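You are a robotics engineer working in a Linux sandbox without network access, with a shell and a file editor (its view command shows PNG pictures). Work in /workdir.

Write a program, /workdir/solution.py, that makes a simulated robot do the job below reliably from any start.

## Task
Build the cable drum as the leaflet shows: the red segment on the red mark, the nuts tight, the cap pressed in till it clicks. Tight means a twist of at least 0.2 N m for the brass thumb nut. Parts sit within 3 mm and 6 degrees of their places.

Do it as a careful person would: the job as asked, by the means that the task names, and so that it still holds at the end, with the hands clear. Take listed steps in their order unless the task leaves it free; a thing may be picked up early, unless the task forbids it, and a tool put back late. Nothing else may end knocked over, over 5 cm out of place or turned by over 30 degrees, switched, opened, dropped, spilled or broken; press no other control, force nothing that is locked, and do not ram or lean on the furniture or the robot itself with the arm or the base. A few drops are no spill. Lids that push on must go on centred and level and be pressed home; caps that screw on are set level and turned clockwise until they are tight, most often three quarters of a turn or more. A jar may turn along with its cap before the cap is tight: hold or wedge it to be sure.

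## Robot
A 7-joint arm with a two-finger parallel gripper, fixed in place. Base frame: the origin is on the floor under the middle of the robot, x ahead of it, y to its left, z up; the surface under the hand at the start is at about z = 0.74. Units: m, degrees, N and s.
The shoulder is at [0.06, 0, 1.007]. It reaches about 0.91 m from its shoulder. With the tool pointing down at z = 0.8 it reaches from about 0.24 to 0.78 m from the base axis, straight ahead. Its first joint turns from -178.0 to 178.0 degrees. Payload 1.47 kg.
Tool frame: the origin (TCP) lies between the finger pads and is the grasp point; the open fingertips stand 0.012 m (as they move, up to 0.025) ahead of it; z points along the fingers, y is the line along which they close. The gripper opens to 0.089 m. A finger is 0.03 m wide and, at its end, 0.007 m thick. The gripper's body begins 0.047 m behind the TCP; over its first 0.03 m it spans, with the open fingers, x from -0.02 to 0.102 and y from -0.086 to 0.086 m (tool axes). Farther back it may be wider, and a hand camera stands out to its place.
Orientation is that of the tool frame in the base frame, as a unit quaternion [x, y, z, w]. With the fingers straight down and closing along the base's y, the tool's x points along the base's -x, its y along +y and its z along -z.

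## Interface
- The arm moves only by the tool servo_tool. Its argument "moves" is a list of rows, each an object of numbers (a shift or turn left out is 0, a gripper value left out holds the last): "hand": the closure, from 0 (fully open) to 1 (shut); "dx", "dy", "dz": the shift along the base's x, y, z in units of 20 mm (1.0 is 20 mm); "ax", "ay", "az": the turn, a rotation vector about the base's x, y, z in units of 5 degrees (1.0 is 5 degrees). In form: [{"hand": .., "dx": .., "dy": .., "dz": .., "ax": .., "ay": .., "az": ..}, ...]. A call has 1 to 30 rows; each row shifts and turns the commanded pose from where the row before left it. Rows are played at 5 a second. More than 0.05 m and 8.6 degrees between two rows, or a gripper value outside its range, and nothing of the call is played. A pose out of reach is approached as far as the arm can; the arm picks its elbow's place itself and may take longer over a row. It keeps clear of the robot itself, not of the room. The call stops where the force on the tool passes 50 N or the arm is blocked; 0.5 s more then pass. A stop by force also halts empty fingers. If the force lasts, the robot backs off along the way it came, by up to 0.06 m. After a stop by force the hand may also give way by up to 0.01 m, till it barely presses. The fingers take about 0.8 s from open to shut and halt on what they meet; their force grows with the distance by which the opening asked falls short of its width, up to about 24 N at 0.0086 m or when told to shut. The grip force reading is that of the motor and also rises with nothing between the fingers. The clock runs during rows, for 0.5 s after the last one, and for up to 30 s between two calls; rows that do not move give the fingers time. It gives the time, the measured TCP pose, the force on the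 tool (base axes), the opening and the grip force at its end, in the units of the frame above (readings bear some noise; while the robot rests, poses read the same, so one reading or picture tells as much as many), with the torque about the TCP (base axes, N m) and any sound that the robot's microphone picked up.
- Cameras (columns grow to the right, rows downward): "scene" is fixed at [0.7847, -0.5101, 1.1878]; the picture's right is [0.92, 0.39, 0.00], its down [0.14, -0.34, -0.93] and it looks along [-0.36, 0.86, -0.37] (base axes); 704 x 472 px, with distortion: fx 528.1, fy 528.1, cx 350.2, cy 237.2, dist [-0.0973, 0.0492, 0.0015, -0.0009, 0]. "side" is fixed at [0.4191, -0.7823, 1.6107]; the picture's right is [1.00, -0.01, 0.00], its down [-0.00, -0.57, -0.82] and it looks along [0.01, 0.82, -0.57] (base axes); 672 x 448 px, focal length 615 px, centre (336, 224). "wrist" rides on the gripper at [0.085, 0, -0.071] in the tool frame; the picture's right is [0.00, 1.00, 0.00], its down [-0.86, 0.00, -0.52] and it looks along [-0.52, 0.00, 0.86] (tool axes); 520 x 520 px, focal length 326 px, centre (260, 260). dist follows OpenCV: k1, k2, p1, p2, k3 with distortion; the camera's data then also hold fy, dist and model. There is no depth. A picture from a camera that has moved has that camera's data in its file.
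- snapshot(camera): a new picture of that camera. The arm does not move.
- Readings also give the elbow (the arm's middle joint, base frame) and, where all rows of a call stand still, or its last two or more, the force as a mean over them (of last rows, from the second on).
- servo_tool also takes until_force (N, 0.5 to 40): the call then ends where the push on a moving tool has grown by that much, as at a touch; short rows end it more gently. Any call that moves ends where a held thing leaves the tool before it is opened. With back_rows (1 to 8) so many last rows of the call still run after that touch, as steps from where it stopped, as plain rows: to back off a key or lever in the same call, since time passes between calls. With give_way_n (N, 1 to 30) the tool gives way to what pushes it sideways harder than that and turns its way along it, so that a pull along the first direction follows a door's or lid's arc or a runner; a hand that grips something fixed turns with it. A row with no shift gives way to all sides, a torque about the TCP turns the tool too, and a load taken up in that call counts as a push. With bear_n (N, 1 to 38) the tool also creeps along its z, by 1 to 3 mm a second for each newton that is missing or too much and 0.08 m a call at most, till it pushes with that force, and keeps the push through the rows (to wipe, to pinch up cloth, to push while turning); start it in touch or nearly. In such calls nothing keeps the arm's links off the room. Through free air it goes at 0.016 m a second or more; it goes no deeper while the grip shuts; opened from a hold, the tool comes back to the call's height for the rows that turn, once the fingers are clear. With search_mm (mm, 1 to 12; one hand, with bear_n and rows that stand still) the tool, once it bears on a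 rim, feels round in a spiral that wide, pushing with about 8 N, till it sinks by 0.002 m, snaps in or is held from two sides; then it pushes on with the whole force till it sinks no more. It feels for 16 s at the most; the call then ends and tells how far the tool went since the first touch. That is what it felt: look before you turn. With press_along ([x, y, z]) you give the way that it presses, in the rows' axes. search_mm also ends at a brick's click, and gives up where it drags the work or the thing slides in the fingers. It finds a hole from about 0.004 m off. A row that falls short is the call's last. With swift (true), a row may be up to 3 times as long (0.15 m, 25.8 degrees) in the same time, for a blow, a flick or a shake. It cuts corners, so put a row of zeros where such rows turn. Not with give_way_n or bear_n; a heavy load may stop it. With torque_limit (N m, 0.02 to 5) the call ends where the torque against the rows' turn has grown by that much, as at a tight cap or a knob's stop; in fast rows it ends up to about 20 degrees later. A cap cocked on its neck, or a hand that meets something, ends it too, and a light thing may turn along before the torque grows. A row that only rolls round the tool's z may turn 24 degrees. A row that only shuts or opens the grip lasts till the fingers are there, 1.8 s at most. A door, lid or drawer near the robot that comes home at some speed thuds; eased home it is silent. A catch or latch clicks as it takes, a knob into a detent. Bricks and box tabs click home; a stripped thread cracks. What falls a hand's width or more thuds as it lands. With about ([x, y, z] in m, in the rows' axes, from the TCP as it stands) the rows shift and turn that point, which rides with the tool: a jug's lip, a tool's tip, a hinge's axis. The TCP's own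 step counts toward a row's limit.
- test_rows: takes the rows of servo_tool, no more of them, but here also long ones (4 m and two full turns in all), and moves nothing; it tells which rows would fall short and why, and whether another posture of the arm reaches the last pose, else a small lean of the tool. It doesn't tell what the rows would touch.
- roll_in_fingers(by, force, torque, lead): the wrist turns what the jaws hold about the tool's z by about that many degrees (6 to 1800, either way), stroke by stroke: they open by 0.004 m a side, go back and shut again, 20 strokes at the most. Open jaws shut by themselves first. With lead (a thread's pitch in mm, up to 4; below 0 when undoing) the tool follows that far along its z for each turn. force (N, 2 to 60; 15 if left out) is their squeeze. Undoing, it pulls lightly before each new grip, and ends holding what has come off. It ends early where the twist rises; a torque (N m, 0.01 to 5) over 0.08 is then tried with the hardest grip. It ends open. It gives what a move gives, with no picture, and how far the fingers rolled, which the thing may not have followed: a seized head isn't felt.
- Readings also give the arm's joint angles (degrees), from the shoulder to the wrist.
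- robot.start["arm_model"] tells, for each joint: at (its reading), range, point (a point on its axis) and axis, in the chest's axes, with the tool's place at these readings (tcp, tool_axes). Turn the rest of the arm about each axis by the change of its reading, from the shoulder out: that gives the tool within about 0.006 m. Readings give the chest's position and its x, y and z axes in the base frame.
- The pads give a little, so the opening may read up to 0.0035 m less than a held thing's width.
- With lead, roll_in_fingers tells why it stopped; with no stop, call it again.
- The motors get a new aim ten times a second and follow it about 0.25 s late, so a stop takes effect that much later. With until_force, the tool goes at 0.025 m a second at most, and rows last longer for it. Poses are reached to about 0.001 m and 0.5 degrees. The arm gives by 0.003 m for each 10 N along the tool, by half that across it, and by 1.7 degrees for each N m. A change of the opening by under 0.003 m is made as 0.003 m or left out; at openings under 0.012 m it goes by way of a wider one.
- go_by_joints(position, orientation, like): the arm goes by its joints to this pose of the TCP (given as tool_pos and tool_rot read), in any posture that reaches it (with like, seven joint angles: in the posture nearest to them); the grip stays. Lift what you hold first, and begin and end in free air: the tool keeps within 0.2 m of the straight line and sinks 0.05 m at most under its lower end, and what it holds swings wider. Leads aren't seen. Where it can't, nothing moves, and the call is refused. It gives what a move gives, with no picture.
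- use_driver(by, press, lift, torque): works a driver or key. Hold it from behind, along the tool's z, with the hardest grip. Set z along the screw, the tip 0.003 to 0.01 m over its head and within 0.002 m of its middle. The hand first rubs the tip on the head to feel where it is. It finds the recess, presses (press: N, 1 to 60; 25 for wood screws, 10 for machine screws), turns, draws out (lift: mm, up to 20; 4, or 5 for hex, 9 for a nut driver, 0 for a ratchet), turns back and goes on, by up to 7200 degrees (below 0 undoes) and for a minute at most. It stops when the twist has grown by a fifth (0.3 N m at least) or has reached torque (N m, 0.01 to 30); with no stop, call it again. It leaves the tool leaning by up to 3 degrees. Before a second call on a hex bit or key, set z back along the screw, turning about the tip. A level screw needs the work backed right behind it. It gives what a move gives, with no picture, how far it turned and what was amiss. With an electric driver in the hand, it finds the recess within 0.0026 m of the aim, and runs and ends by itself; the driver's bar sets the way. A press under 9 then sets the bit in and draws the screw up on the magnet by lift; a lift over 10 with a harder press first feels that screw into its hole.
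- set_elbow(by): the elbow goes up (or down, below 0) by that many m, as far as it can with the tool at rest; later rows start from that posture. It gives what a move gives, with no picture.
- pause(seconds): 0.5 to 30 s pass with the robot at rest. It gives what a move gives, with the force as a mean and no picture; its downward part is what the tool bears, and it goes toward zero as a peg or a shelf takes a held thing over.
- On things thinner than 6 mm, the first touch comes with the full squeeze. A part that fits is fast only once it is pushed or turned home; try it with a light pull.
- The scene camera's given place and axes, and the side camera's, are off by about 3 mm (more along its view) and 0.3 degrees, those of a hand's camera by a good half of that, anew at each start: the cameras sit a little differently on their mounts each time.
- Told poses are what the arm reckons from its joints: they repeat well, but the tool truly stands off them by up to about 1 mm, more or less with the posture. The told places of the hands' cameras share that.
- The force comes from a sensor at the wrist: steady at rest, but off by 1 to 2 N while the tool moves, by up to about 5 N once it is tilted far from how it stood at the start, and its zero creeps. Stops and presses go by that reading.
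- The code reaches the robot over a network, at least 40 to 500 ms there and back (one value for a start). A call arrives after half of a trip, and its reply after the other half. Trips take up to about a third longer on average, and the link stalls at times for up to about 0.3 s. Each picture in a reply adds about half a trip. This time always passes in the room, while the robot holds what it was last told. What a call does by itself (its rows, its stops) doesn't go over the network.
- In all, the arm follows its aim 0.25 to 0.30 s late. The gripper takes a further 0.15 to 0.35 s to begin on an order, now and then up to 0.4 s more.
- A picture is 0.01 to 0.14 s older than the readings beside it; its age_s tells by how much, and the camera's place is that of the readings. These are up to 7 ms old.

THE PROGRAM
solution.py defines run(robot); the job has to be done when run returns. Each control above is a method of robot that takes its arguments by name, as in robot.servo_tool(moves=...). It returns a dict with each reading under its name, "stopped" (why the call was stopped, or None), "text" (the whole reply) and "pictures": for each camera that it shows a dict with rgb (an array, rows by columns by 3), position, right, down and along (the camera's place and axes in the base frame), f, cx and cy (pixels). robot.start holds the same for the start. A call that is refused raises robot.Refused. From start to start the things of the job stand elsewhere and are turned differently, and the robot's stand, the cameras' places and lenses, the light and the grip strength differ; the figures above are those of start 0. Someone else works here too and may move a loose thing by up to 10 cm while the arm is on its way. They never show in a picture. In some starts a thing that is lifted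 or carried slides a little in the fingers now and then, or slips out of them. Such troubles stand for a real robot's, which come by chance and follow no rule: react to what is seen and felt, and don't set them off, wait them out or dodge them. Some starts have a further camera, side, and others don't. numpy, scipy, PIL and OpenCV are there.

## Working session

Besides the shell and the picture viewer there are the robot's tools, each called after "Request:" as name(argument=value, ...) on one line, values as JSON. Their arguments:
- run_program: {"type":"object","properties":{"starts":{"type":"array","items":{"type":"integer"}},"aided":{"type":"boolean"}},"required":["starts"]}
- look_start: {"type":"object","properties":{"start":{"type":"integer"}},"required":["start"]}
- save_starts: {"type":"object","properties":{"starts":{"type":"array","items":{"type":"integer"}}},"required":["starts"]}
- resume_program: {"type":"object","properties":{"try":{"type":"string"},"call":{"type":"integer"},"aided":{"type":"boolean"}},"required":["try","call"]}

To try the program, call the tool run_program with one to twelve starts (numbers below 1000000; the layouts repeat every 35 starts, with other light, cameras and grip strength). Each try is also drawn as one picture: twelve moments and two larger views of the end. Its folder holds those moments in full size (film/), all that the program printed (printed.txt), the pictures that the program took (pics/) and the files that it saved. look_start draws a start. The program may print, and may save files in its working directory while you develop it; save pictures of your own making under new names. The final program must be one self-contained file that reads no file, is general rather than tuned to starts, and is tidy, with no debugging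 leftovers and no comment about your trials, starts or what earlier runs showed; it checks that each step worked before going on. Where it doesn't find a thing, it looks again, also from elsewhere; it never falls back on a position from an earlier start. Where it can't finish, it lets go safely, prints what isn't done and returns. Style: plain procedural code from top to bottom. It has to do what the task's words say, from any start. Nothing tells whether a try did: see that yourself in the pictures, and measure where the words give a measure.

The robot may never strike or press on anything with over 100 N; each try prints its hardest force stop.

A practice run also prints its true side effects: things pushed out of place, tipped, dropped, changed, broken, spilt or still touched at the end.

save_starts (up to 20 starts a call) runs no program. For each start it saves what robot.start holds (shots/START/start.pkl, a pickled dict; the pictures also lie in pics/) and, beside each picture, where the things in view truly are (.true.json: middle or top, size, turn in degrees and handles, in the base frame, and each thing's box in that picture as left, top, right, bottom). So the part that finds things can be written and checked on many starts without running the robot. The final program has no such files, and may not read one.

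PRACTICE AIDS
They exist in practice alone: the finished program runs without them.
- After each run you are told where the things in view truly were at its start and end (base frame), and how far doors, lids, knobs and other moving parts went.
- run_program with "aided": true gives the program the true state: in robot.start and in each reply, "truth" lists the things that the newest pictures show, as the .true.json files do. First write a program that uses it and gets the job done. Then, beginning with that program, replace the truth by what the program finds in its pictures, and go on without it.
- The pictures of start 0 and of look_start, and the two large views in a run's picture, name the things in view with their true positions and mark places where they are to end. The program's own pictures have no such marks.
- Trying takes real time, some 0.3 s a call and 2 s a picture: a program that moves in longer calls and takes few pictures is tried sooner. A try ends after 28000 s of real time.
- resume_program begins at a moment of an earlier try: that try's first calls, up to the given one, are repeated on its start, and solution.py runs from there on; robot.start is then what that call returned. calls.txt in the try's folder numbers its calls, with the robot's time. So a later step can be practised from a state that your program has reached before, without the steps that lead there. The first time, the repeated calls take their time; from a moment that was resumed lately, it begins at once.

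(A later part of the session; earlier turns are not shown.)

```bash
cd /workdir && ls -la . src dev runs && wc -l src/*.py
```

```text
.:
total 76
drwxr-xr-x 10 agent agent  4096 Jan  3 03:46 .
drwxr-xr-x 22 root  root   4096 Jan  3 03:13 ..
drwxr-xr-x  2 agent agent  4096 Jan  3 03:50 __pycache__
drwxr-xr-x  2 agent agent  4096 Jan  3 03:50 dev
drwxr-xr-x  2 agent agent  4096 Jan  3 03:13 pics
drwxr-xr-x 17 agent agent  4096 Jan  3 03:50 runs
drwxr-xr-x 37 agent agent  4096 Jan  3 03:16 shots
-rw-r--r--  1 agent agent 29031 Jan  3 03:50 solution.py
drwxr-xr-x  2 agent agent  4096 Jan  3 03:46 src
drwxr-xr-x  3 agent agent  4096 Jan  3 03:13 start0
drwxr-xr-x  2 agent agent  4096 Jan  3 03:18 view

dev:
total 84
drwxr-xr-x  2 agent agent 4096 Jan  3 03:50 .
drwxr-xr-x 10 agent agent 4096 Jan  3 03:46 ..
-rw-r--r--  1 agent agent 2292 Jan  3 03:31 D.pkl
-rw-r--r--  1 agent agent 2309 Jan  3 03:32 D2.pkl
-rw-r--r--  1 agent agent 2461 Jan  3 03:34 D3.pkl
-rwxr-xr-x  1 agent agent  194 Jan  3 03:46 build.sh
-rw-r--r--  1 agent agent 1210 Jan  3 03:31 core0.py
-rw-r--r--  1 agent agent 6181 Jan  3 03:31 dims.py
-rw-r--r--  1 agent agent  662 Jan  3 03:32 dims2.py
-rw-r--r--  1 agent agent 1563 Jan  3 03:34 dims3.py
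-rw-r--r--  1 agent agent 2209 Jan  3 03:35 fing.py
-rwxr-xr-x  1 agent agent  637 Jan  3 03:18 m.py
-rw-r--r--  1 agent agent  713 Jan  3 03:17 mont.py
-rw-r--r--  1 agent agent  363 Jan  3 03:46 t_ik.py
-rw-r--r--  1 agent agent  965 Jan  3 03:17 tab.py
-rw-r--r--  1 agent agent 1622 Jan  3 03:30 tri.py
-rw-r--r--  1 agent agent 1328 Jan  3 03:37 tri2.py
-rw-r--r--  1 agent agent  863 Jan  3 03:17 truth.py
-rw-r--r--  1 agent agent 2105 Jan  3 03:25 x_base.py
-rw-r--r--  1 agent agent 1942 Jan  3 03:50 x_collect.py

runs:
total 68
drwxr-xr-x 17 agent agent 4096 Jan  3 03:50 .
drwxr-xr-x 10 agent agent 4096 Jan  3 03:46 ..
drwxr-xr-x  4 agent agent 4096 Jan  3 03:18 003_start0
drwxr-xr-x  4 agent agent 4096 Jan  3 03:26 004_start0
drwxr-xr-x  4 agent agent 4096 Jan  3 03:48 005_start17
drwxr-xr-x  4 agent agent 4096 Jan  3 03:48 005_start27
drwxr-xr-x  4 agent agent 4096 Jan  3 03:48 005_start30
drwxr-xr-x  4 agent agent 4096 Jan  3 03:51 006_start1
drwxr-xr-x  4 agent agent 4096 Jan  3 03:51 006_start11
drwxr-xr-x  4 agent agent 4096 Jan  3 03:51 006_start18
drwxr-xr-x  4 agent agent 4096 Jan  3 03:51 006_start19
drwxr-xr-x  4 agent agent 4096 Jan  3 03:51 006_start20
drwxr-xr-x  4 agent agent 4096 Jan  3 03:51 006_start25
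drwxr-xr-x  4 agent agent 4096 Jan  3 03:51 006_start33
drwxr-xr-x  4 agent agent 4096 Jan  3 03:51 006_start34
drwxr-xr-x  4 agent agent 4096 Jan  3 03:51 006_start5
drwxr-xr-x  4 agent agent 4096 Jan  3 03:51 006_start7

src:
total 44
drwxr-xr-x  2 agent agent  4096 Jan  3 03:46 .
drwxr-xr-x 10 agent agent  4096 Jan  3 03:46 ..
-rw-r--r--  1 agent agent   287 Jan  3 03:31 00_head.py
-rw-r--r--  1 agent agent  7019 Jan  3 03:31 10_geometry.py
-rw-r--r--  1 agent agent  6020 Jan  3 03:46 20_kit.py
-rw-r--r--  1 agent agent 11236 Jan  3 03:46 30_arm.py
-rw-r--r--  1 agent agent  2527 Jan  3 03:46 40_seeing.py
   13 src/00_head.py
  172 src/10_geometry.py
  113 src/20_kit.py
  221 src/30_arm.py
   49 src/40_seeing.py
  568 total
```

```bash
cd /workdir && cat src/00_head.py src/10_geometry.py src/20_kit.py
```

```text
"""Builds the cable drum of the leaflet: rim segments, sleeves, top cheek, nuts, anchor pin and cap."""
import itertools

import cv2
import numpy as np
from numpy.linalg import norm
from scipy import ndimage
from scipy.spatial.transform import Rotation

X, Y, Z = np.eye(3)
MM = 0.001


# ---------------------------------------------------------------- poses and solids

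def turn(vector):
    """Rotation matrix of a rotation vector in radians."""
    return cv2.Rodrigues(np.asarray(vector, float))[0]


def turn_vector(rotation):
    return Rotation.from_matrix(rotation).as_rotvec()


def about(axis, degrees):
    return turn(np.asarray(axis, float) * np.radians(degrees))


def pose(position=(0, 0, 0), rotation=None):
    result = np.eye(4)
    result[:3, 3] = position
    if rotation is not None:
        result[:3, :3] = rotation
    return result


def inverse(frame):
    return pose(-frame[:3, :3].T @ frame[:3, 3], frame[:3, :3].T)


def apply(frame, points):
    return np.asarray(points) @ frame[:3, :3].T + frame[:3, 3]


def shifted(frame, shift):
    return pose(frame[:3, 3] + shift, frame[:3, :3])


def nudged(frame, step):
    """The frame shifted by step[:3] and turned about its own origin by step[3:], both in the parent's axes."""
    return pose(frame[:3, 3] + step[:3], turn(step[3:6]) @ frame[:3, :3])


def difference(goal, frame):
    """The step that nudges frame onto goal."""
    return np.r_[goal[:3, 3] - frame[:3, 3], turn_vector(goal[:3, :3] @ frame[:3, :3].T)]


def unit(vector):
    return np.asarray(vector, float) / max(norm(vector), 1e-12)


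def angle_between(first, second):
    return np.degrees(np.arccos(np.clip(unit(first) @ unit(second), -1, 1)))


def swing(source, target):
    """The shortest rotation that takes one direction to another."""
    axis = np.cross(source, target)
    if norm(axis) < 1e-9:
        axis = np.cross(source, X if abs(source[0]) < 0.9 else Y)
    return about(unit(axis), angle_between(source, target))


def polar(radius, degrees, z=0.0):
    return np.array([radius * np.cos(np.radians(degrees)), radius * np.sin(np.radians(degrees)), z])


def disc(radius, low, high, at=(0, 0)):
    return "disc", (radius,), (high - low) / 2, pose((at[0], at[1], (low + high) / 2))


def box(xs, ys, zs, frame=np.eye(4)):
    low, high = np.sort([xs, ys, zs]).T
    half = (high - low) / 2
    return "box", tuple(half[:2]), half[2], frame @ pose((low + high) / 2)


def arc(inner, outer, half_angle, half_height, at):
    """A ring sector that is symmetric about its y axis."""
    return "arc", (outer, inner, np.radians(half_angle)), half_height, pose(at)


def placed(solids, frame):
    return [(shape, size, height, frame @ own) for shape, size, height, own in solids]


def flat_distance(shape, size, x, y):
    """Signed distance to the cross-section of a solid."""
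    if shape == "box":
        dx, dy = abs(x) - size[0], abs(y) - size[1]
        return np.hypot(np.maximum(dx, 0), np.maximum(dy, 0)) + np.minimum(np.maximum(dx, dy), 0)
    radius = np.hypot(x, y)
    if shape == "disc":
        return radius - size[0]
    beyond_end = abs(x) * np.cos(size[2]) - y * np.sin(size[2])
    return np.maximum(np.maximum(radius - size[0], size[1] - radius), beyond_end)


def distance(solid, points):
    """Signed distance from points to a solid."""
    shape, size, height, frame = solid
    local = (points - frame[:3, 3]) @ frame[:3, :3]
    flat, tall = flat_distance(shape, size, local[..., 0], local[..., 1]), abs(local[..., 2]) - height
    return np.hypot(np.maximum(flat, 0), np.maximum(tall, 0)) + np.minimum(np.maximum(flat, tall), 0)


def hidden(points, eye, solids, grow):
    """Which of the points the solids, grown by a margin, hide from the eye."""
    result = np.zeros(len(points), bool)
    for shape, size, height, frame in solids:
        start = (points - frame[:3, 3]) @ frame[:3, :3]
        ray = (eye - frame[:3, 3]) @ frame[:3, :3] - start + 1e-12
        enter, leave = np.zeros(len(points)), np.ones(len(points))
        for axis, half in enumerate((*size, height)) if shape == "box" else [(2, height)]:
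            first, second = (-half - grow - start[:, axis]) / ray[:, axis], (half + grow - start[:, axis]) / ray[:, axis]
            enter, leave = np.maximum(enter, np.minimum(first, second)), np.minimum(leave, np.maximum(first, second))
        if shape != "box":
            square = ray[:, 0] ** 2 + ray[:, 1] ** 2
            middle = -(start[:, 0] * ray[:, 0] + start[:, 1] * ray[:, 1]) / square
            reach = middle ** 2 - (start[:, 0] ** 2 + start[:, 1] ** 2 - (size[0] + grow) ** 2) / square
            reach = np.sqrt(np.maximum(reach, 0))
            enter, leave = np.maximum(enter, middle - reach), np.minimum(leave, middle + reach)
        hit = leave > enter
        if shape == "arc" and hit.any():
            along = enter[hit, None] + (leave - enter)[hit, None] * np.linspace(0, 1, 14) ** 2
            x, y = start[hit, :1] + along * ray[hit, :1], start[hit, 1:2] + along * ray[hit, 1:2]
            hit[hit] = (flat_distance(shape, size, x, y) < grow).any(1)
        result |= hit
    return result


# ---------------------------------------------------------------- edges of models

def rim(radius, z, at=(0, 0), span=(0, 360), step=0.002):
    """Samples of a circular edge: one row of point and tangent each."""
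    count = max(12, int(radius * np.radians(span[1] - span[0]) / step))
    angles = np.radians(span[0] + (span[1] - span[0]) * (np.arange(count) + 0.5) / count)
    cos, sin, one = np.cos(angles), np.sin(angles), np.ones(count)
    return np.c_[at[0] + radius * cos, at[1] + radius * sin, z * one, -sin, cos, 0 * one]


def line(*corners, step=0.002):
    """Samples of the straight edges that join the corners."""
    rows = []
    for start, end in zip(np.array(corners[:-1], float), np.array(corners[1:], float)):
        count = max(2, int(norm(end - start) / step))
        points = start + (end - start) * ((np.arange(count) + 0.5) / count)[:, None]
        rows.append(np.c_[points, np.tile(unit(end - start), (count, 1))])
    return np.vstack(rows)


def wall(radius, low, high, at=(0, 0), step=0.002):
    """Samples of a cylinder's axis with its radius; the two outlines follow from the eye's place."""
    heights = line((*at[:2], low), (*at[:2], high), step=step)[:, :3]
    return np.c_[heights, np.full(len(heights), radius)]


def model(solids, edges, walls=()):
    return {"solids": solids, "edges": np.vstack(edges), "walls": np.vstack([np.zeros((0, 4)), *walls])}


def outline(shape, frame, eye):
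    """Points and tangents, in the model's own axes, of the edges that face the eye."""
    eye = apply(inverse(frame), eye)
    centres, radii = shape["walls"][:, :3], shape["walls"][:, 3:]
    toward = (eye - centres) * [1, 1, 0]
    away = norm(toward, axis=1, keepdims=True) + 1e-9
    cos = np.minimum(radii / away, 1)
    across = np.cross(toward, Z) / away * np.sqrt(1 - cos ** 2) * radii
    centres = centres + toward / away * cos * radii
    sides = np.vstack([centres + across, centres - across])[np.tile(cos[:, 0] < 0.6, 2)]
    edges = np.vstack([shape["edges"], np.c_[sides, np.tile(Z, (len(sides), 1))]])
    edges = edges[~hidden(edges[:, :3], eye, shape["solids"], -0.0001)]
    return edges[:, :3], edges[:, 3:]


# ---------------------------------------------------------------- the kit
# The kit frame lies on the drum's axis at the top of the parts board; its -y points at the red mark.

TABLE_TOP = -0.013
HUB_TOP, PIN_TOP, STUD_TOP, TUBE_TOP = 0.035, 0.049, 0.081, 0.0895
RIM_RADIUS, STUD_RADIUS = 0.083, 0.054
RIM_TOP = HUB_TOP + 0.024
CHEEK_TOP = RIM_TOP + 0.005
RED_SLOT, WHITE_SLOTS, STUD_ANGLES = 270, (90, 30, 150, 330, 210), (120, 0, 240)
STUDS = [polar(STUD_RADIUS, angle) for angle in STUD_ANGLES]
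PINS = [polar(RIM_RADIUS, slot + side) for slot in (RED_SLOT, *WHITE_SLOTS) for side in (-18, 18)]
ANCHOR = polar(RIM_RADIUS, RED_SLOT)

HUB = model(
    [disc(0.1, 0, HUB_TOP), disc(0.0159, HUB_TOP, TUBE_TOP)]
    + [disc(0.003, HUB_TOP, PIN_TOP, at) for at in PINS] + [disc(0.004, HUB_TOP, STUD_TOP, at) for at in STUDS],
    [rim(0.0998, HUB_TOP, step=0.004), rim(0.0159, TUBE_TOP), rim(0.01355, TUBE_TOP),
     line((0, -0.0706, HUB_TOP), (0.0112, -0.045, HUB_TOP), (-0.0112, -0.045, HUB_TOP), (0, -0.0706, HUB_TOP)),
     line(*[(x, y, HUB_TOP) for x, y in ((-0.0122, -0.099), (-0.0122, -0.0948), (0.0122, -0.0948), (0.0122, -0.099))])]
    + [rim(0.0021, PIN_TOP, at) for at in PINS] + [rim(0.0031, STUD_TOP, at) for at in STUDS],
    [wall(0.0159, HUB_TOP, TUBE_TOP - 0.002, step=0.003)]
    + [wall(0.003, HUB_TOP + 0.002, PIN_TOP - 0.003, at) for at in PINS]
    + [wall(0.004, HUB_TOP + 0.002, STUD_TOP - 0.003, at) for at in STUDS])

BOARD = box((-0.38, 0.38), (-0.165, 0.105), (TABLE_TOP - 0.02, 0))
TABLE = box((-0.6, 0.75), (-0.2, 0.3), (TABLE_TOP - 0.04, TABLE_TOP))
PEGS = [disc(0.003, 0, 0.008, (x, -0.138)) for x in (-0.1, -0.048, 0.004, 0.065, 0.125, 0.185)]
PIN_BLOCK = box((0.322, 0.348), (-0.151, -0.125), (0, 0.028))
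LEAFLET = box((-0.215, 0.215), (0, 0.03), (0, 0.312), pose((0, 0.117, TABLE_TOP), about(X, -27.6)))
WALLS = [box((-1, 1), (0.3, 0.5), (-1, 2)), box((-0.8, -0.6), (-1, 1), (-1, 2))]
FURNITURE = [BOARD, TABLE, PIN_BLOCK, LEAFLET, *PEGS, *WALLS]
ROBOT_FOOT = [box((-0.2, 0.2), (-0.2, 0.2), (0, 0.745)), disc(0.085, 0.7, 1.06, (0.06, 0))]


def segment_model(holes):
    """A rim segment about the middle of its bolt circle, bulging toward +y."""
    centre = np.array([0, -RIM_RADIUS, 0])
    radii, half_angle, faces = (0.072, 0.094), 29.4, (-0.012, 0.012)
    ends = (90 - half_angle, 90 + half_angle)
    edges = [rim(radius, z, centre, ends, 0.003) for radius in radii for z in faces]
    for end in ends:
        corners = [centre + polar(radii[r], end, faces[z]) for r, z in ((0, 0), (0, 1), (1, 1), (1, 0), (0, 0))]
        edges.append(line(*corners, step=0.003))
    edges += [rim(0.0033, z, centre + polar(RIM_RADIUS, 90 + hole)) for hole in holes for z in faces]
    return model([arc(*radii, half_angle, 0.012, centre)], edges)


def round_model(*steps, bore=0.0):
    """A turned part from steps of (radius, low, high), with a bore through it."""
    edges = [rim(radius, z, step=0.0015) for radius, low, high in steps for z in (low, high)]
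    if bore:
        edges += [rim(bore, z, step=0.0015) for z in (steps[0][1], steps[-1][2])]
    return model([disc(*step) for step in steps], edges, [wall(*step, step=0.0015) for step in steps])


MODELS = {
    "red": segment_model((-18, 0, 18)),
    "white": segment_model((-18, 18)),
    "sleeve": round_model((0.008, -0.012, 0.012), bore=0.0045),
    "nut": round_model((0.013, -0.008, 0.008), bore=0.004),
    "pin": round_model((0.003, -0.033, -0.008), (0.009, -0.008, 0.008)),
    "cap": round_model((0.013, -0.015, -0.005), (0.016, -0.005, 0.005)),
    "cheek": model(
        [disc(0.1, -0.005, 0), disc(0.0228, 0, 0.015)],
        [rim(0.0997, 0, step=0.004), rim(0.0228, 0.015), rim(0.0167, 0.015)]
        + [rim(radius, 0, ANCHOR) for radius in (0.0037, 0.00935, 0.01295)] + [rim(0.0048, 0, at) for at in STUDS],
        [wall(0.0228, 0, 0.015)]),
}


# ---------------------------------------------------------------- the hand

OPEN = 0.0887


def fingertip(opening):
    """How far the fingertips stand ahead of the TCP."""
    return np.sqrt(0.055 ** 2 - (opening / 2 - 0.009) ** 2) - 0.0299


def finger_solids(opening):
    """Pad plate, rib, knuckle and link of both fingers in the tool frame."""
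    tip = fingertip(opening)
    pieces = ((0.015, 0, 0.007, 0, 0.039), (0.006, 0.004, 0.014, 0.0095, 0.04),
              (0.014, 0.003, 0.019, 0.038, 0.07), (0.01, 0.015, 0.034, 0.048, 0.072), (0.01, 0.03, 0.05, 0.06, 0.085))
    return [box((-x, x), (side * (opening / 2 + inner), side * (opening / 2 + outer)), (tip - back, tip - front))
            for x, inner, outer, front, back in pieces for side in (-1, 1)]


HAND_BODY = [box((-0.024, 0.026), (-0.052, 0.052), (-0.08, -0.047)), box((-0.04, 0.04), (-0.052, 0.052), (-0.15, -0.08)),
             box((-0.066, -0.04), (-0.025, 0.025), (-0.135, -0.078)), box((0.07, 0.106), (-0.016, 0.016), (-0.1, -0.058))]


def skin(solid, step):
    """Points spread over the surface of a solid."""
    shape, size, height, frame = solid
    if shape == "box":
        axes = [np.linspace(-half, half, int(2 * half / step) + 2) for half in (*size, height)]
        grid = np.stack(np.meshgrid(*axes), -1).reshape(-1, 3)
        return apply(frame, grid[np.isclose(abs(grid), (*size, height)).any(1)])
    radii, span = (size[:2], 90 + np.degrees(size[2]) * np.array([-1, 1])) if shape == "arc" else (size, (0, 360))
    levels = np.linspace(-height, height, int(2 * height / step) + 2)
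    return apply(frame, np.vstack([rim(radius, z, span=span, step=step)[:, :3] for radius in radii for z in levels]))


def hand_spheres(opening, load=()):
    """The hand and what it carries as points, each with the room it wants around it."""
    fingers = finger_solids(opening)
    groups = ((fingers[:4], 0.005, 0.0008), (fingers[4:], 0.009, 0.002), (HAND_BODY, 0.018, 0.006), (load, 0.006, 0.001))
    return np.vstack([np.c_[points, np.full(len(points), room)]
                      for solids, step, room in groups for points in (skin(solid, step) for solid in solids)])
```

```bash
cd /workdir && cat src/30_arm.py src/40_seeing.py
```

```text
# ---------------------------------------------------------------- the arm

def arm_sizes(start):
    """The shoulder's place and the (forward, up) extent of upper arm, forearm and wrist with all joints at zero."""
    told, undo, points = start["arm_model"], np.eye(4), []
    for point, axis, reading in zip(told["point"], told["axis"], told["at"]):
        points.append(apply(undo, point))
        undo = undo @ pose(point, about(unit(axis), -reading)) @ pose(-np.array(point))
    links = np.diff([points[0], points[3], points[5], apply(undo, told["tcp"])], axis=0)[:, ::2]
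    return {"shoulder": points[0] + start["chest position"], "links": links}


def solve_arm(job, tools):
    """Elbow-up joint angles for tool poses, the reach left to spare, and spheres around wrist and forearm."""
    upper, fore, hand = job["arm"]["links"]
    long_upper, long_fore = norm(upper), norm(fore)
    position, tool_x, tool_y, tool_z = (np.asarray(tools)[:, None, :3, k] for k in (3, 0, 1, 2))

    def chain(roll):
        offset = tool_x * np.cos(roll)[..., None] - tool_y * np.sin(roll)[..., None]
        wrist = position - hand[1] * tool_z + hand[0] * offset
        x, y, z = np.moveaxis(wrist - job["arm"]["shoulder"], -1, 0)
        span = np.sqrt(x * x + y * y + z * z)
        bend = np.arccos(np.clip((span ** 2 - long_upper ** 2 - long_fore ** 2) / (2 * long_upper * long_fore), -1, 1))
        rise = np.arctan2(np.hypot(x, y), z) - np.arctan2(long_fore * np.sin(bend), long_upper + long_fore * np.cos(bend))
        first, pitch = np.arctan2(y, x), rise + bend - np.arctan2(*fore)
        second = rise - np.arctan2(*upper)
        forearm = np.stack([np.sin(pitch) * np.cos(first), np.sin(pitch) * np.sin(first), np.cos(pitch)], -1)
        side = np.stack([-np.sin(first), np.cos(first), 0 * first], -1)
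        hinge = np.cross(offset, tool_z)
        fifth = np.arctan2((np.cross(side, hinge) * forearm).sum(-1), (side * hinge).sum(-1))
        sixth = np.arctan2((np.cross(hinge, forearm) * tool_z).sum(-1), (forearm * tool_z).sum(-1))
        joints = np.stack([first, second, 0 * first, pitch - second, fifth, sixth, roll + 0 * first], -1)
        return (hinge * forearm).sum(-1), joints, long_upper + long_fore - span, wrist, forearm

    rolls = np.radians(np.arange(-180, 181, 10.0))
    skew, joints = chain(rolls[None])[:2]
    crossing = skew[:, :-1] * skew[:, 1:] <= 0
    best = np.where(crossing, abs(joints[:, :-1, 4]), 9).argmin(1)
    before, after = skew[np.arange(len(best)), best], skew[np.arange(len(best)), best + 1]
    roll = rolls[best] + np.radians(10) * np.clip(before / (before - after + 1e-12), 0, 1)
    _, joints, spare, wrist, forearm = chain(roll[:, None])
    centres = [position - back * tool_z for back in (0.16, 0.2, 0.25)] + [wrist - back * forearm for back in (0, 0.08, 0.16, 0.24)]
    return np.degrees(joints[:, 0]), spare[:, 0], np.concatenate(centres, 1)


def strain(joints, spare):
    """A cost of arm postures that is infinite where the arm cannot work."""
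    fourth, fifth, sixth, seventh = joints[:, 3], abs(joints[:, 4]), joints[:, 5], abs(joints[:, 6])
    possible = (spare > 0.005) & (fourth < 168) & (fifth < 120) & (sixth > -60) & (sixth < 128) & (seventh < 155)
    cost = (np.maximum(0.03 - spare, 0) * 60 + np.maximum(seventh - 100, 0) / 40 + np.maximum(fifth - 60, 0) / 60
            + np.maximum(fourth - 150, 0) / 20 + np.maximum(20 - sixth, 0) / 60)
    return np.where(possible, cost, np.inf)


def obstacles(job, without=None):
    """Every known solid in the base frame but one part."""
    solids = ROBOT_FOOT + placed(FURNITURE + HUB["solids"], job["kit"])
    for part in job["parts"]:
        if part is not without and part is not job["held"]:
            solids += placed(MODELS[part["kind"]]["solids"], part["pose"])
    return solids


def clearance(tools, spheres, arm, solids):
    """For each tool pose, how much more room than it wants the hand and the arm have, up to 1 cm."""
    tools = np.asarray(tools)
    points = np.concatenate([spheres[:, :3] @ tools[:, :3, :3].transpose(0, 2, 1) + tools[:, None, :3, 3], arm], 1)
    radii = np.tile(np.r_[spheres[:, 3], np.full(arm.shape[1], 0.055)], len(tools))
    owner = np.repeat(np.arange(len(tools)), points.shape[1])
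    points = points.reshape(-1, 3)
    low, high = (points - radii[:, None] - 0.01).T.copy(), (points + radii[:, None] + 0.01).T.copy()
    result = np.full(len(tools), 0.01)
    for solid in solids:
        shape, size, height, frame = solid
        extent = abs(frame[:3, :3]) @ [size[0], size[1] if shape == "box" else size[0], height]
        near = np.flatnonzero(low[2] < frame[2, 3] + extent[2])
        for axis in (0, 1):
            near = near[(low[axis, near] < frame[axis, 3] + extent[axis]) & (high[axis, near] > frame[axis, 3] - extent[axis])]
        np.minimum.at(result, owner[near], distance(solid, points[near]) - radii[near])
    return result


def rate_poses(job, tools, spheres, solids):
    """The cost of putting the hand at each of the poses; infinite where it is out of reach or has no room."""
    tools = np.asarray(tools)
    joints, spare, arm = solve_arm(job, tools)
    cost = strain(joints, spare)
    usable = np.flatnonzero(np.isfinite(cost))
    for first in range(0, len(usable), 100):
        batch = usable[first:first + 100]
        room = clearance(tools[batch], spheres, arm[batch], solids)
        cost[batch] += np.where(room < 0, np.inf, np.maximum(0.003 - room, 0) * 300)
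    return cost


# ---------------------------------------------------------------- moving

def command(job, name, **arguments):
    """Calls a control of the robot and keeps its readings."""
    reply = getattr(job["robot"], name)(**arguments)
    job["reading"] = reply
    return reply


def tool_pose(job):
    return pose(job["reading"]["tool_pos"], Rotation.from_quat(job["reading"]["tool_rot"]).as_matrix())


def tool_rotation(heading, tilt):
    """Fingers down with the camera toward the heading; a positive tilt raises the camera."""
    return about(Z, heading) @ about(Y, -tilt) @ about(X, 180)


def roll_between(start, goal):
    """The turn about the tool's z, in degrees, that is left once the tool points the goal's way."""
    left = (swing(start[:3, 2], goal[:3, 2]) @ start[:3, :3]).T @ goal[:3, :3]
    return np.degrees(np.arctan2(left[1, 0], left[0, 0]))


def sweep(start, goal, step, angle_step=6.0, roll=None):
    """Poses along the straight way from start to goal, with a given roll about the tool's z if it matters."""
    roll = roll_between(start, goal) if roll is None else roll
    tilt, shift = turn_vector(swing(start[:3, 2], goal[:3, 2])), goal[:3, 3] - start[:3, 3]
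    count = int(max(norm(shift) / step, np.hypot(roll, np.degrees(norm(tilt))) / angle_step)) + 1
    return [pose(start[:3, 3] + share * shift, turn(share * tilt) @ start[:3, :3] @ about(Z, share * roll))
            for share in np.arange(1, count + 1) / count]


def rows_along(start, poses):
    steps = [difference(after, before) for before, after in zip([start, *poses], poses)]
    return [dict(zip(("dx", "dy", "dz", "ax", "ay", "az"), map(float, np.r_[step[:3] / 0.02, np.degrees(step[3:]) / 5])))
            for step in steps]


def follow(job, poses, rest=1, **options):
    """Plays a list of poses; tells whether the arm got through them unstopped."""
    for first in range(0, len(poses), 26):
        rows = rows_along(tool_pose(job), poses[first:first + 26])
        if command(job, "servo_tool", moves=rows + [{}] * rest, **options)["stopped"]:
            return False
    return True


def glide(job, goal, step=0.02, rest=1, **options):
    return follow(job, sweep(tool_pose(job), goal, step), rest, **options)


def set_hand(job, opening):
    command(job, "servo_tool", moves=[{"hand": float(np.clip(1 - opening / OPEN, 0, 1))}])


def load_solids(job):
    return placed(MODELS[job["held"]["kind"]]["solids"], job["grip"]) if job["held"] else []


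def raised(job, tool, height):
    """The pose lifted to at least a height over the board, and drawn in where the arm would be stretched."""
    tool = shifted(tool, Z * max(job["kit"][2, 3] + height - tool[2, 3], 0))
    inward = unit((job["arm"]["shoulder"] - tool[:3, 3]) * [1, 1, 0])
    return shifted(tool, inward * 1.1 * max(0.012 - solve_arm(job, [tool])[1][0], 0)) if height > 0 else tool


def find_route(job, goal):
    """The lowest free way to the goal: up, across, with the wrist turning within its range, and down."""
    start, solids = tool_pose(job), obstacles(job)
    spheres = hand_spheres(job["reading"]["opening"], load_solids(job))
    joints, _, arm = solve_arm(job, [start, goal])
    wanted_room = min(0.008, clearance([start, goal], spheres, arm, solids).min() - 0.001)
    wrist_turn = joints[1, 6] - job["reading"]["joint angles"][6]
    front = apply(job["kit"], (0, -0.1, 0))
    for detour, height in itertools.product((False, True), (0, 0.07, 0.1, 0.125, 0.15, 0.18, 0.22, 0.27, 0.33)):
        first, last = raised(job, start, height), raised(job, goal, height)
        roll = roll_between(first, last)
        roll += 360 * round((wrist_turn - roll) / 360)
        across = sweep(first, last, 0.025, 7.0, roll)
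        if detour:
            bulge = (front - across[len(across) // 2][:3, 3]) * [1, 1, 0]
            across = sweep(first, last, 0.025 / (1 + 3 * norm(bulge) / (norm(last[:3, 3] - first[:3, 3]) + 0.02)), 7.0, roll)
            across = [shifted(step, bulge * np.sin(np.pi * (k + 1) / len(across))) for k, step in enumerate(across)]
        way = sweep(start, first, 0.02) + across + sweep(last, goal, 0.02)
        joints, spare, arm = solve_arm(job, way)
        if spare.min() < 0.002 or joints[:, 3].max() > 172 or joints[:, 5].max() > 135:
            continue
        room = clearance(way, spheres, arm, solids)
        ends = np.minimum(*(norm(np.array(way)[:, :3, 3] - end[:3, 3], axis=1) for end in (start, goal)))
        if (room >= np.minimum(wanted_room + ends * 0.1, 0.008)).all():
            return way
    return None


def change_posture(job, goal):
    """Goes by joints, well above the bench, to the elbow-up posture over the goal."""
    above = raised(job, goal, 0.3)
    glide(job, raised(job, tool_pose(job), 0.3))
    like = [float(angle) for angle in solve_arm(job, [above])[0][0]]
    try:
        command(job, "go_by_joints", position=above[:3, 3].tolist(), like=like,
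                orientation=Rotation.from_matrix(above[:3, :3]).as_quat().tolist())
    except job["robot"].Refused:
        pass


def posture_has_drifted(job):
    now, wanted = np.array(job["reading"]["joint angles"]), solve_arm(job, [tool_pose(job)])[0][0]
    return abs(now[2]) > 70 or abs(now[4] - wanted[4]) > 50 or abs(now[6] - wanted[6]) > 50


def travel(job, goal):
    """Takes the hand to a pose in free air; tells whether it arrived."""
    for attempt in range(3):
        if attempt or (not job["held"] and posture_has_drifted(job)):
            change_posture(job, goal)
        way = find_route(job, goal)
        if way and follow(job, way):
            error = difference(goal, tool_pose(job))
            if norm(error[:3]) < 0.004 and norm(error[3:]) < 0.03:
                return True
    return False


# ---------------------------------------------------------------- pictures

def camera_pose(picture):
    axes = Rotation.from_matrix(np.c_[picture["right"], picture["down"], picture["along"]]).as_matrix()
    return pose(picture["position"], axes)


def take_view(job):
    """A wrist picture with the camera's corrected pose and the hand that stands in it."""
    picture = job["robot"].snapshot(camera="wrist")["pictures"]["wrist"]
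    return make_view(job, picture)


def make_view(job, picture):
    tool = tool_pose(job)
    return {"image": picture["rgb"].astype(np.float32), "told": camera_pose(picture), "focal": picture["f"],
            "centre": np.array([picture["cx"], picture["cy"]]) - 0.5, "camera": camera_pose(picture) @ job["mount"],
            "tool": tool, "hand": placed(finger_solids(job["reading"]["opening"]) + HAND_BODY[:1], tool)}


def viewpoint(job, target, away, wish, heading=None, without=None):
    """A free pose whose camera sees the target from a distance, as nearly as can be from the wished direction."""
    sight = job["camera_on_tool"][:3, :3] @ unit((0, -0.1, 1))
    tools = []
    for rotation, extra in itertools.product(LOOKING, (1, 1.25)):
        tools.append(pose(target - rotation @ (sight * away * extra + job["camera_on_tool"][:3, 3]), rotation))
    tools, now = np.array(tools), tool_pose(job)
    heading = now[:3, 0] if heading is None else heading
    cost = np.array([angle_between(-tool[:3, :3] @ sight, wish) / 12 + angle_between(tool[:3, 0], heading) / 90 for tool in tools])
    cost += np.tile([0, 1], len(LOOKING)) + strain(*solve_arm(job, tools)[:2])
    spheres, solids = hand_spheres(job["reading"]["opening"], load_solids(job)) + [0, 0, 0, 0.008], obstacles(job)
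    blockers = obstacles(job, without)
    for index in np.argsort(cost)[:80]:
        eye = (tools[index] @ job["camera_on_tool"])[:3, 3]
        if np.isfinite(cost[index] + rate_poses(job, tools[[index]], spheres, solids)[0]):
            if without is None or not hidden(target[None], eye, blockers, 0)[0]:
                return tools[index]
    return None


LOOKING = [tool_rotation(heading, tilt) for heading in range(0, 360, 15) for tilt in (-10, 0, 12, 25, 38, 50, 60)]


def look(job, target, away, wish=Z, heading=None, without=None):
    """Goes to look at a point; gives a list of the one view, or an empty list if it cannot be had."""
    goal = viewpoint(job, target, away, wish, heading, without)
    return [take_view(job)] if goal is not None and travel(job, goal) else []
```

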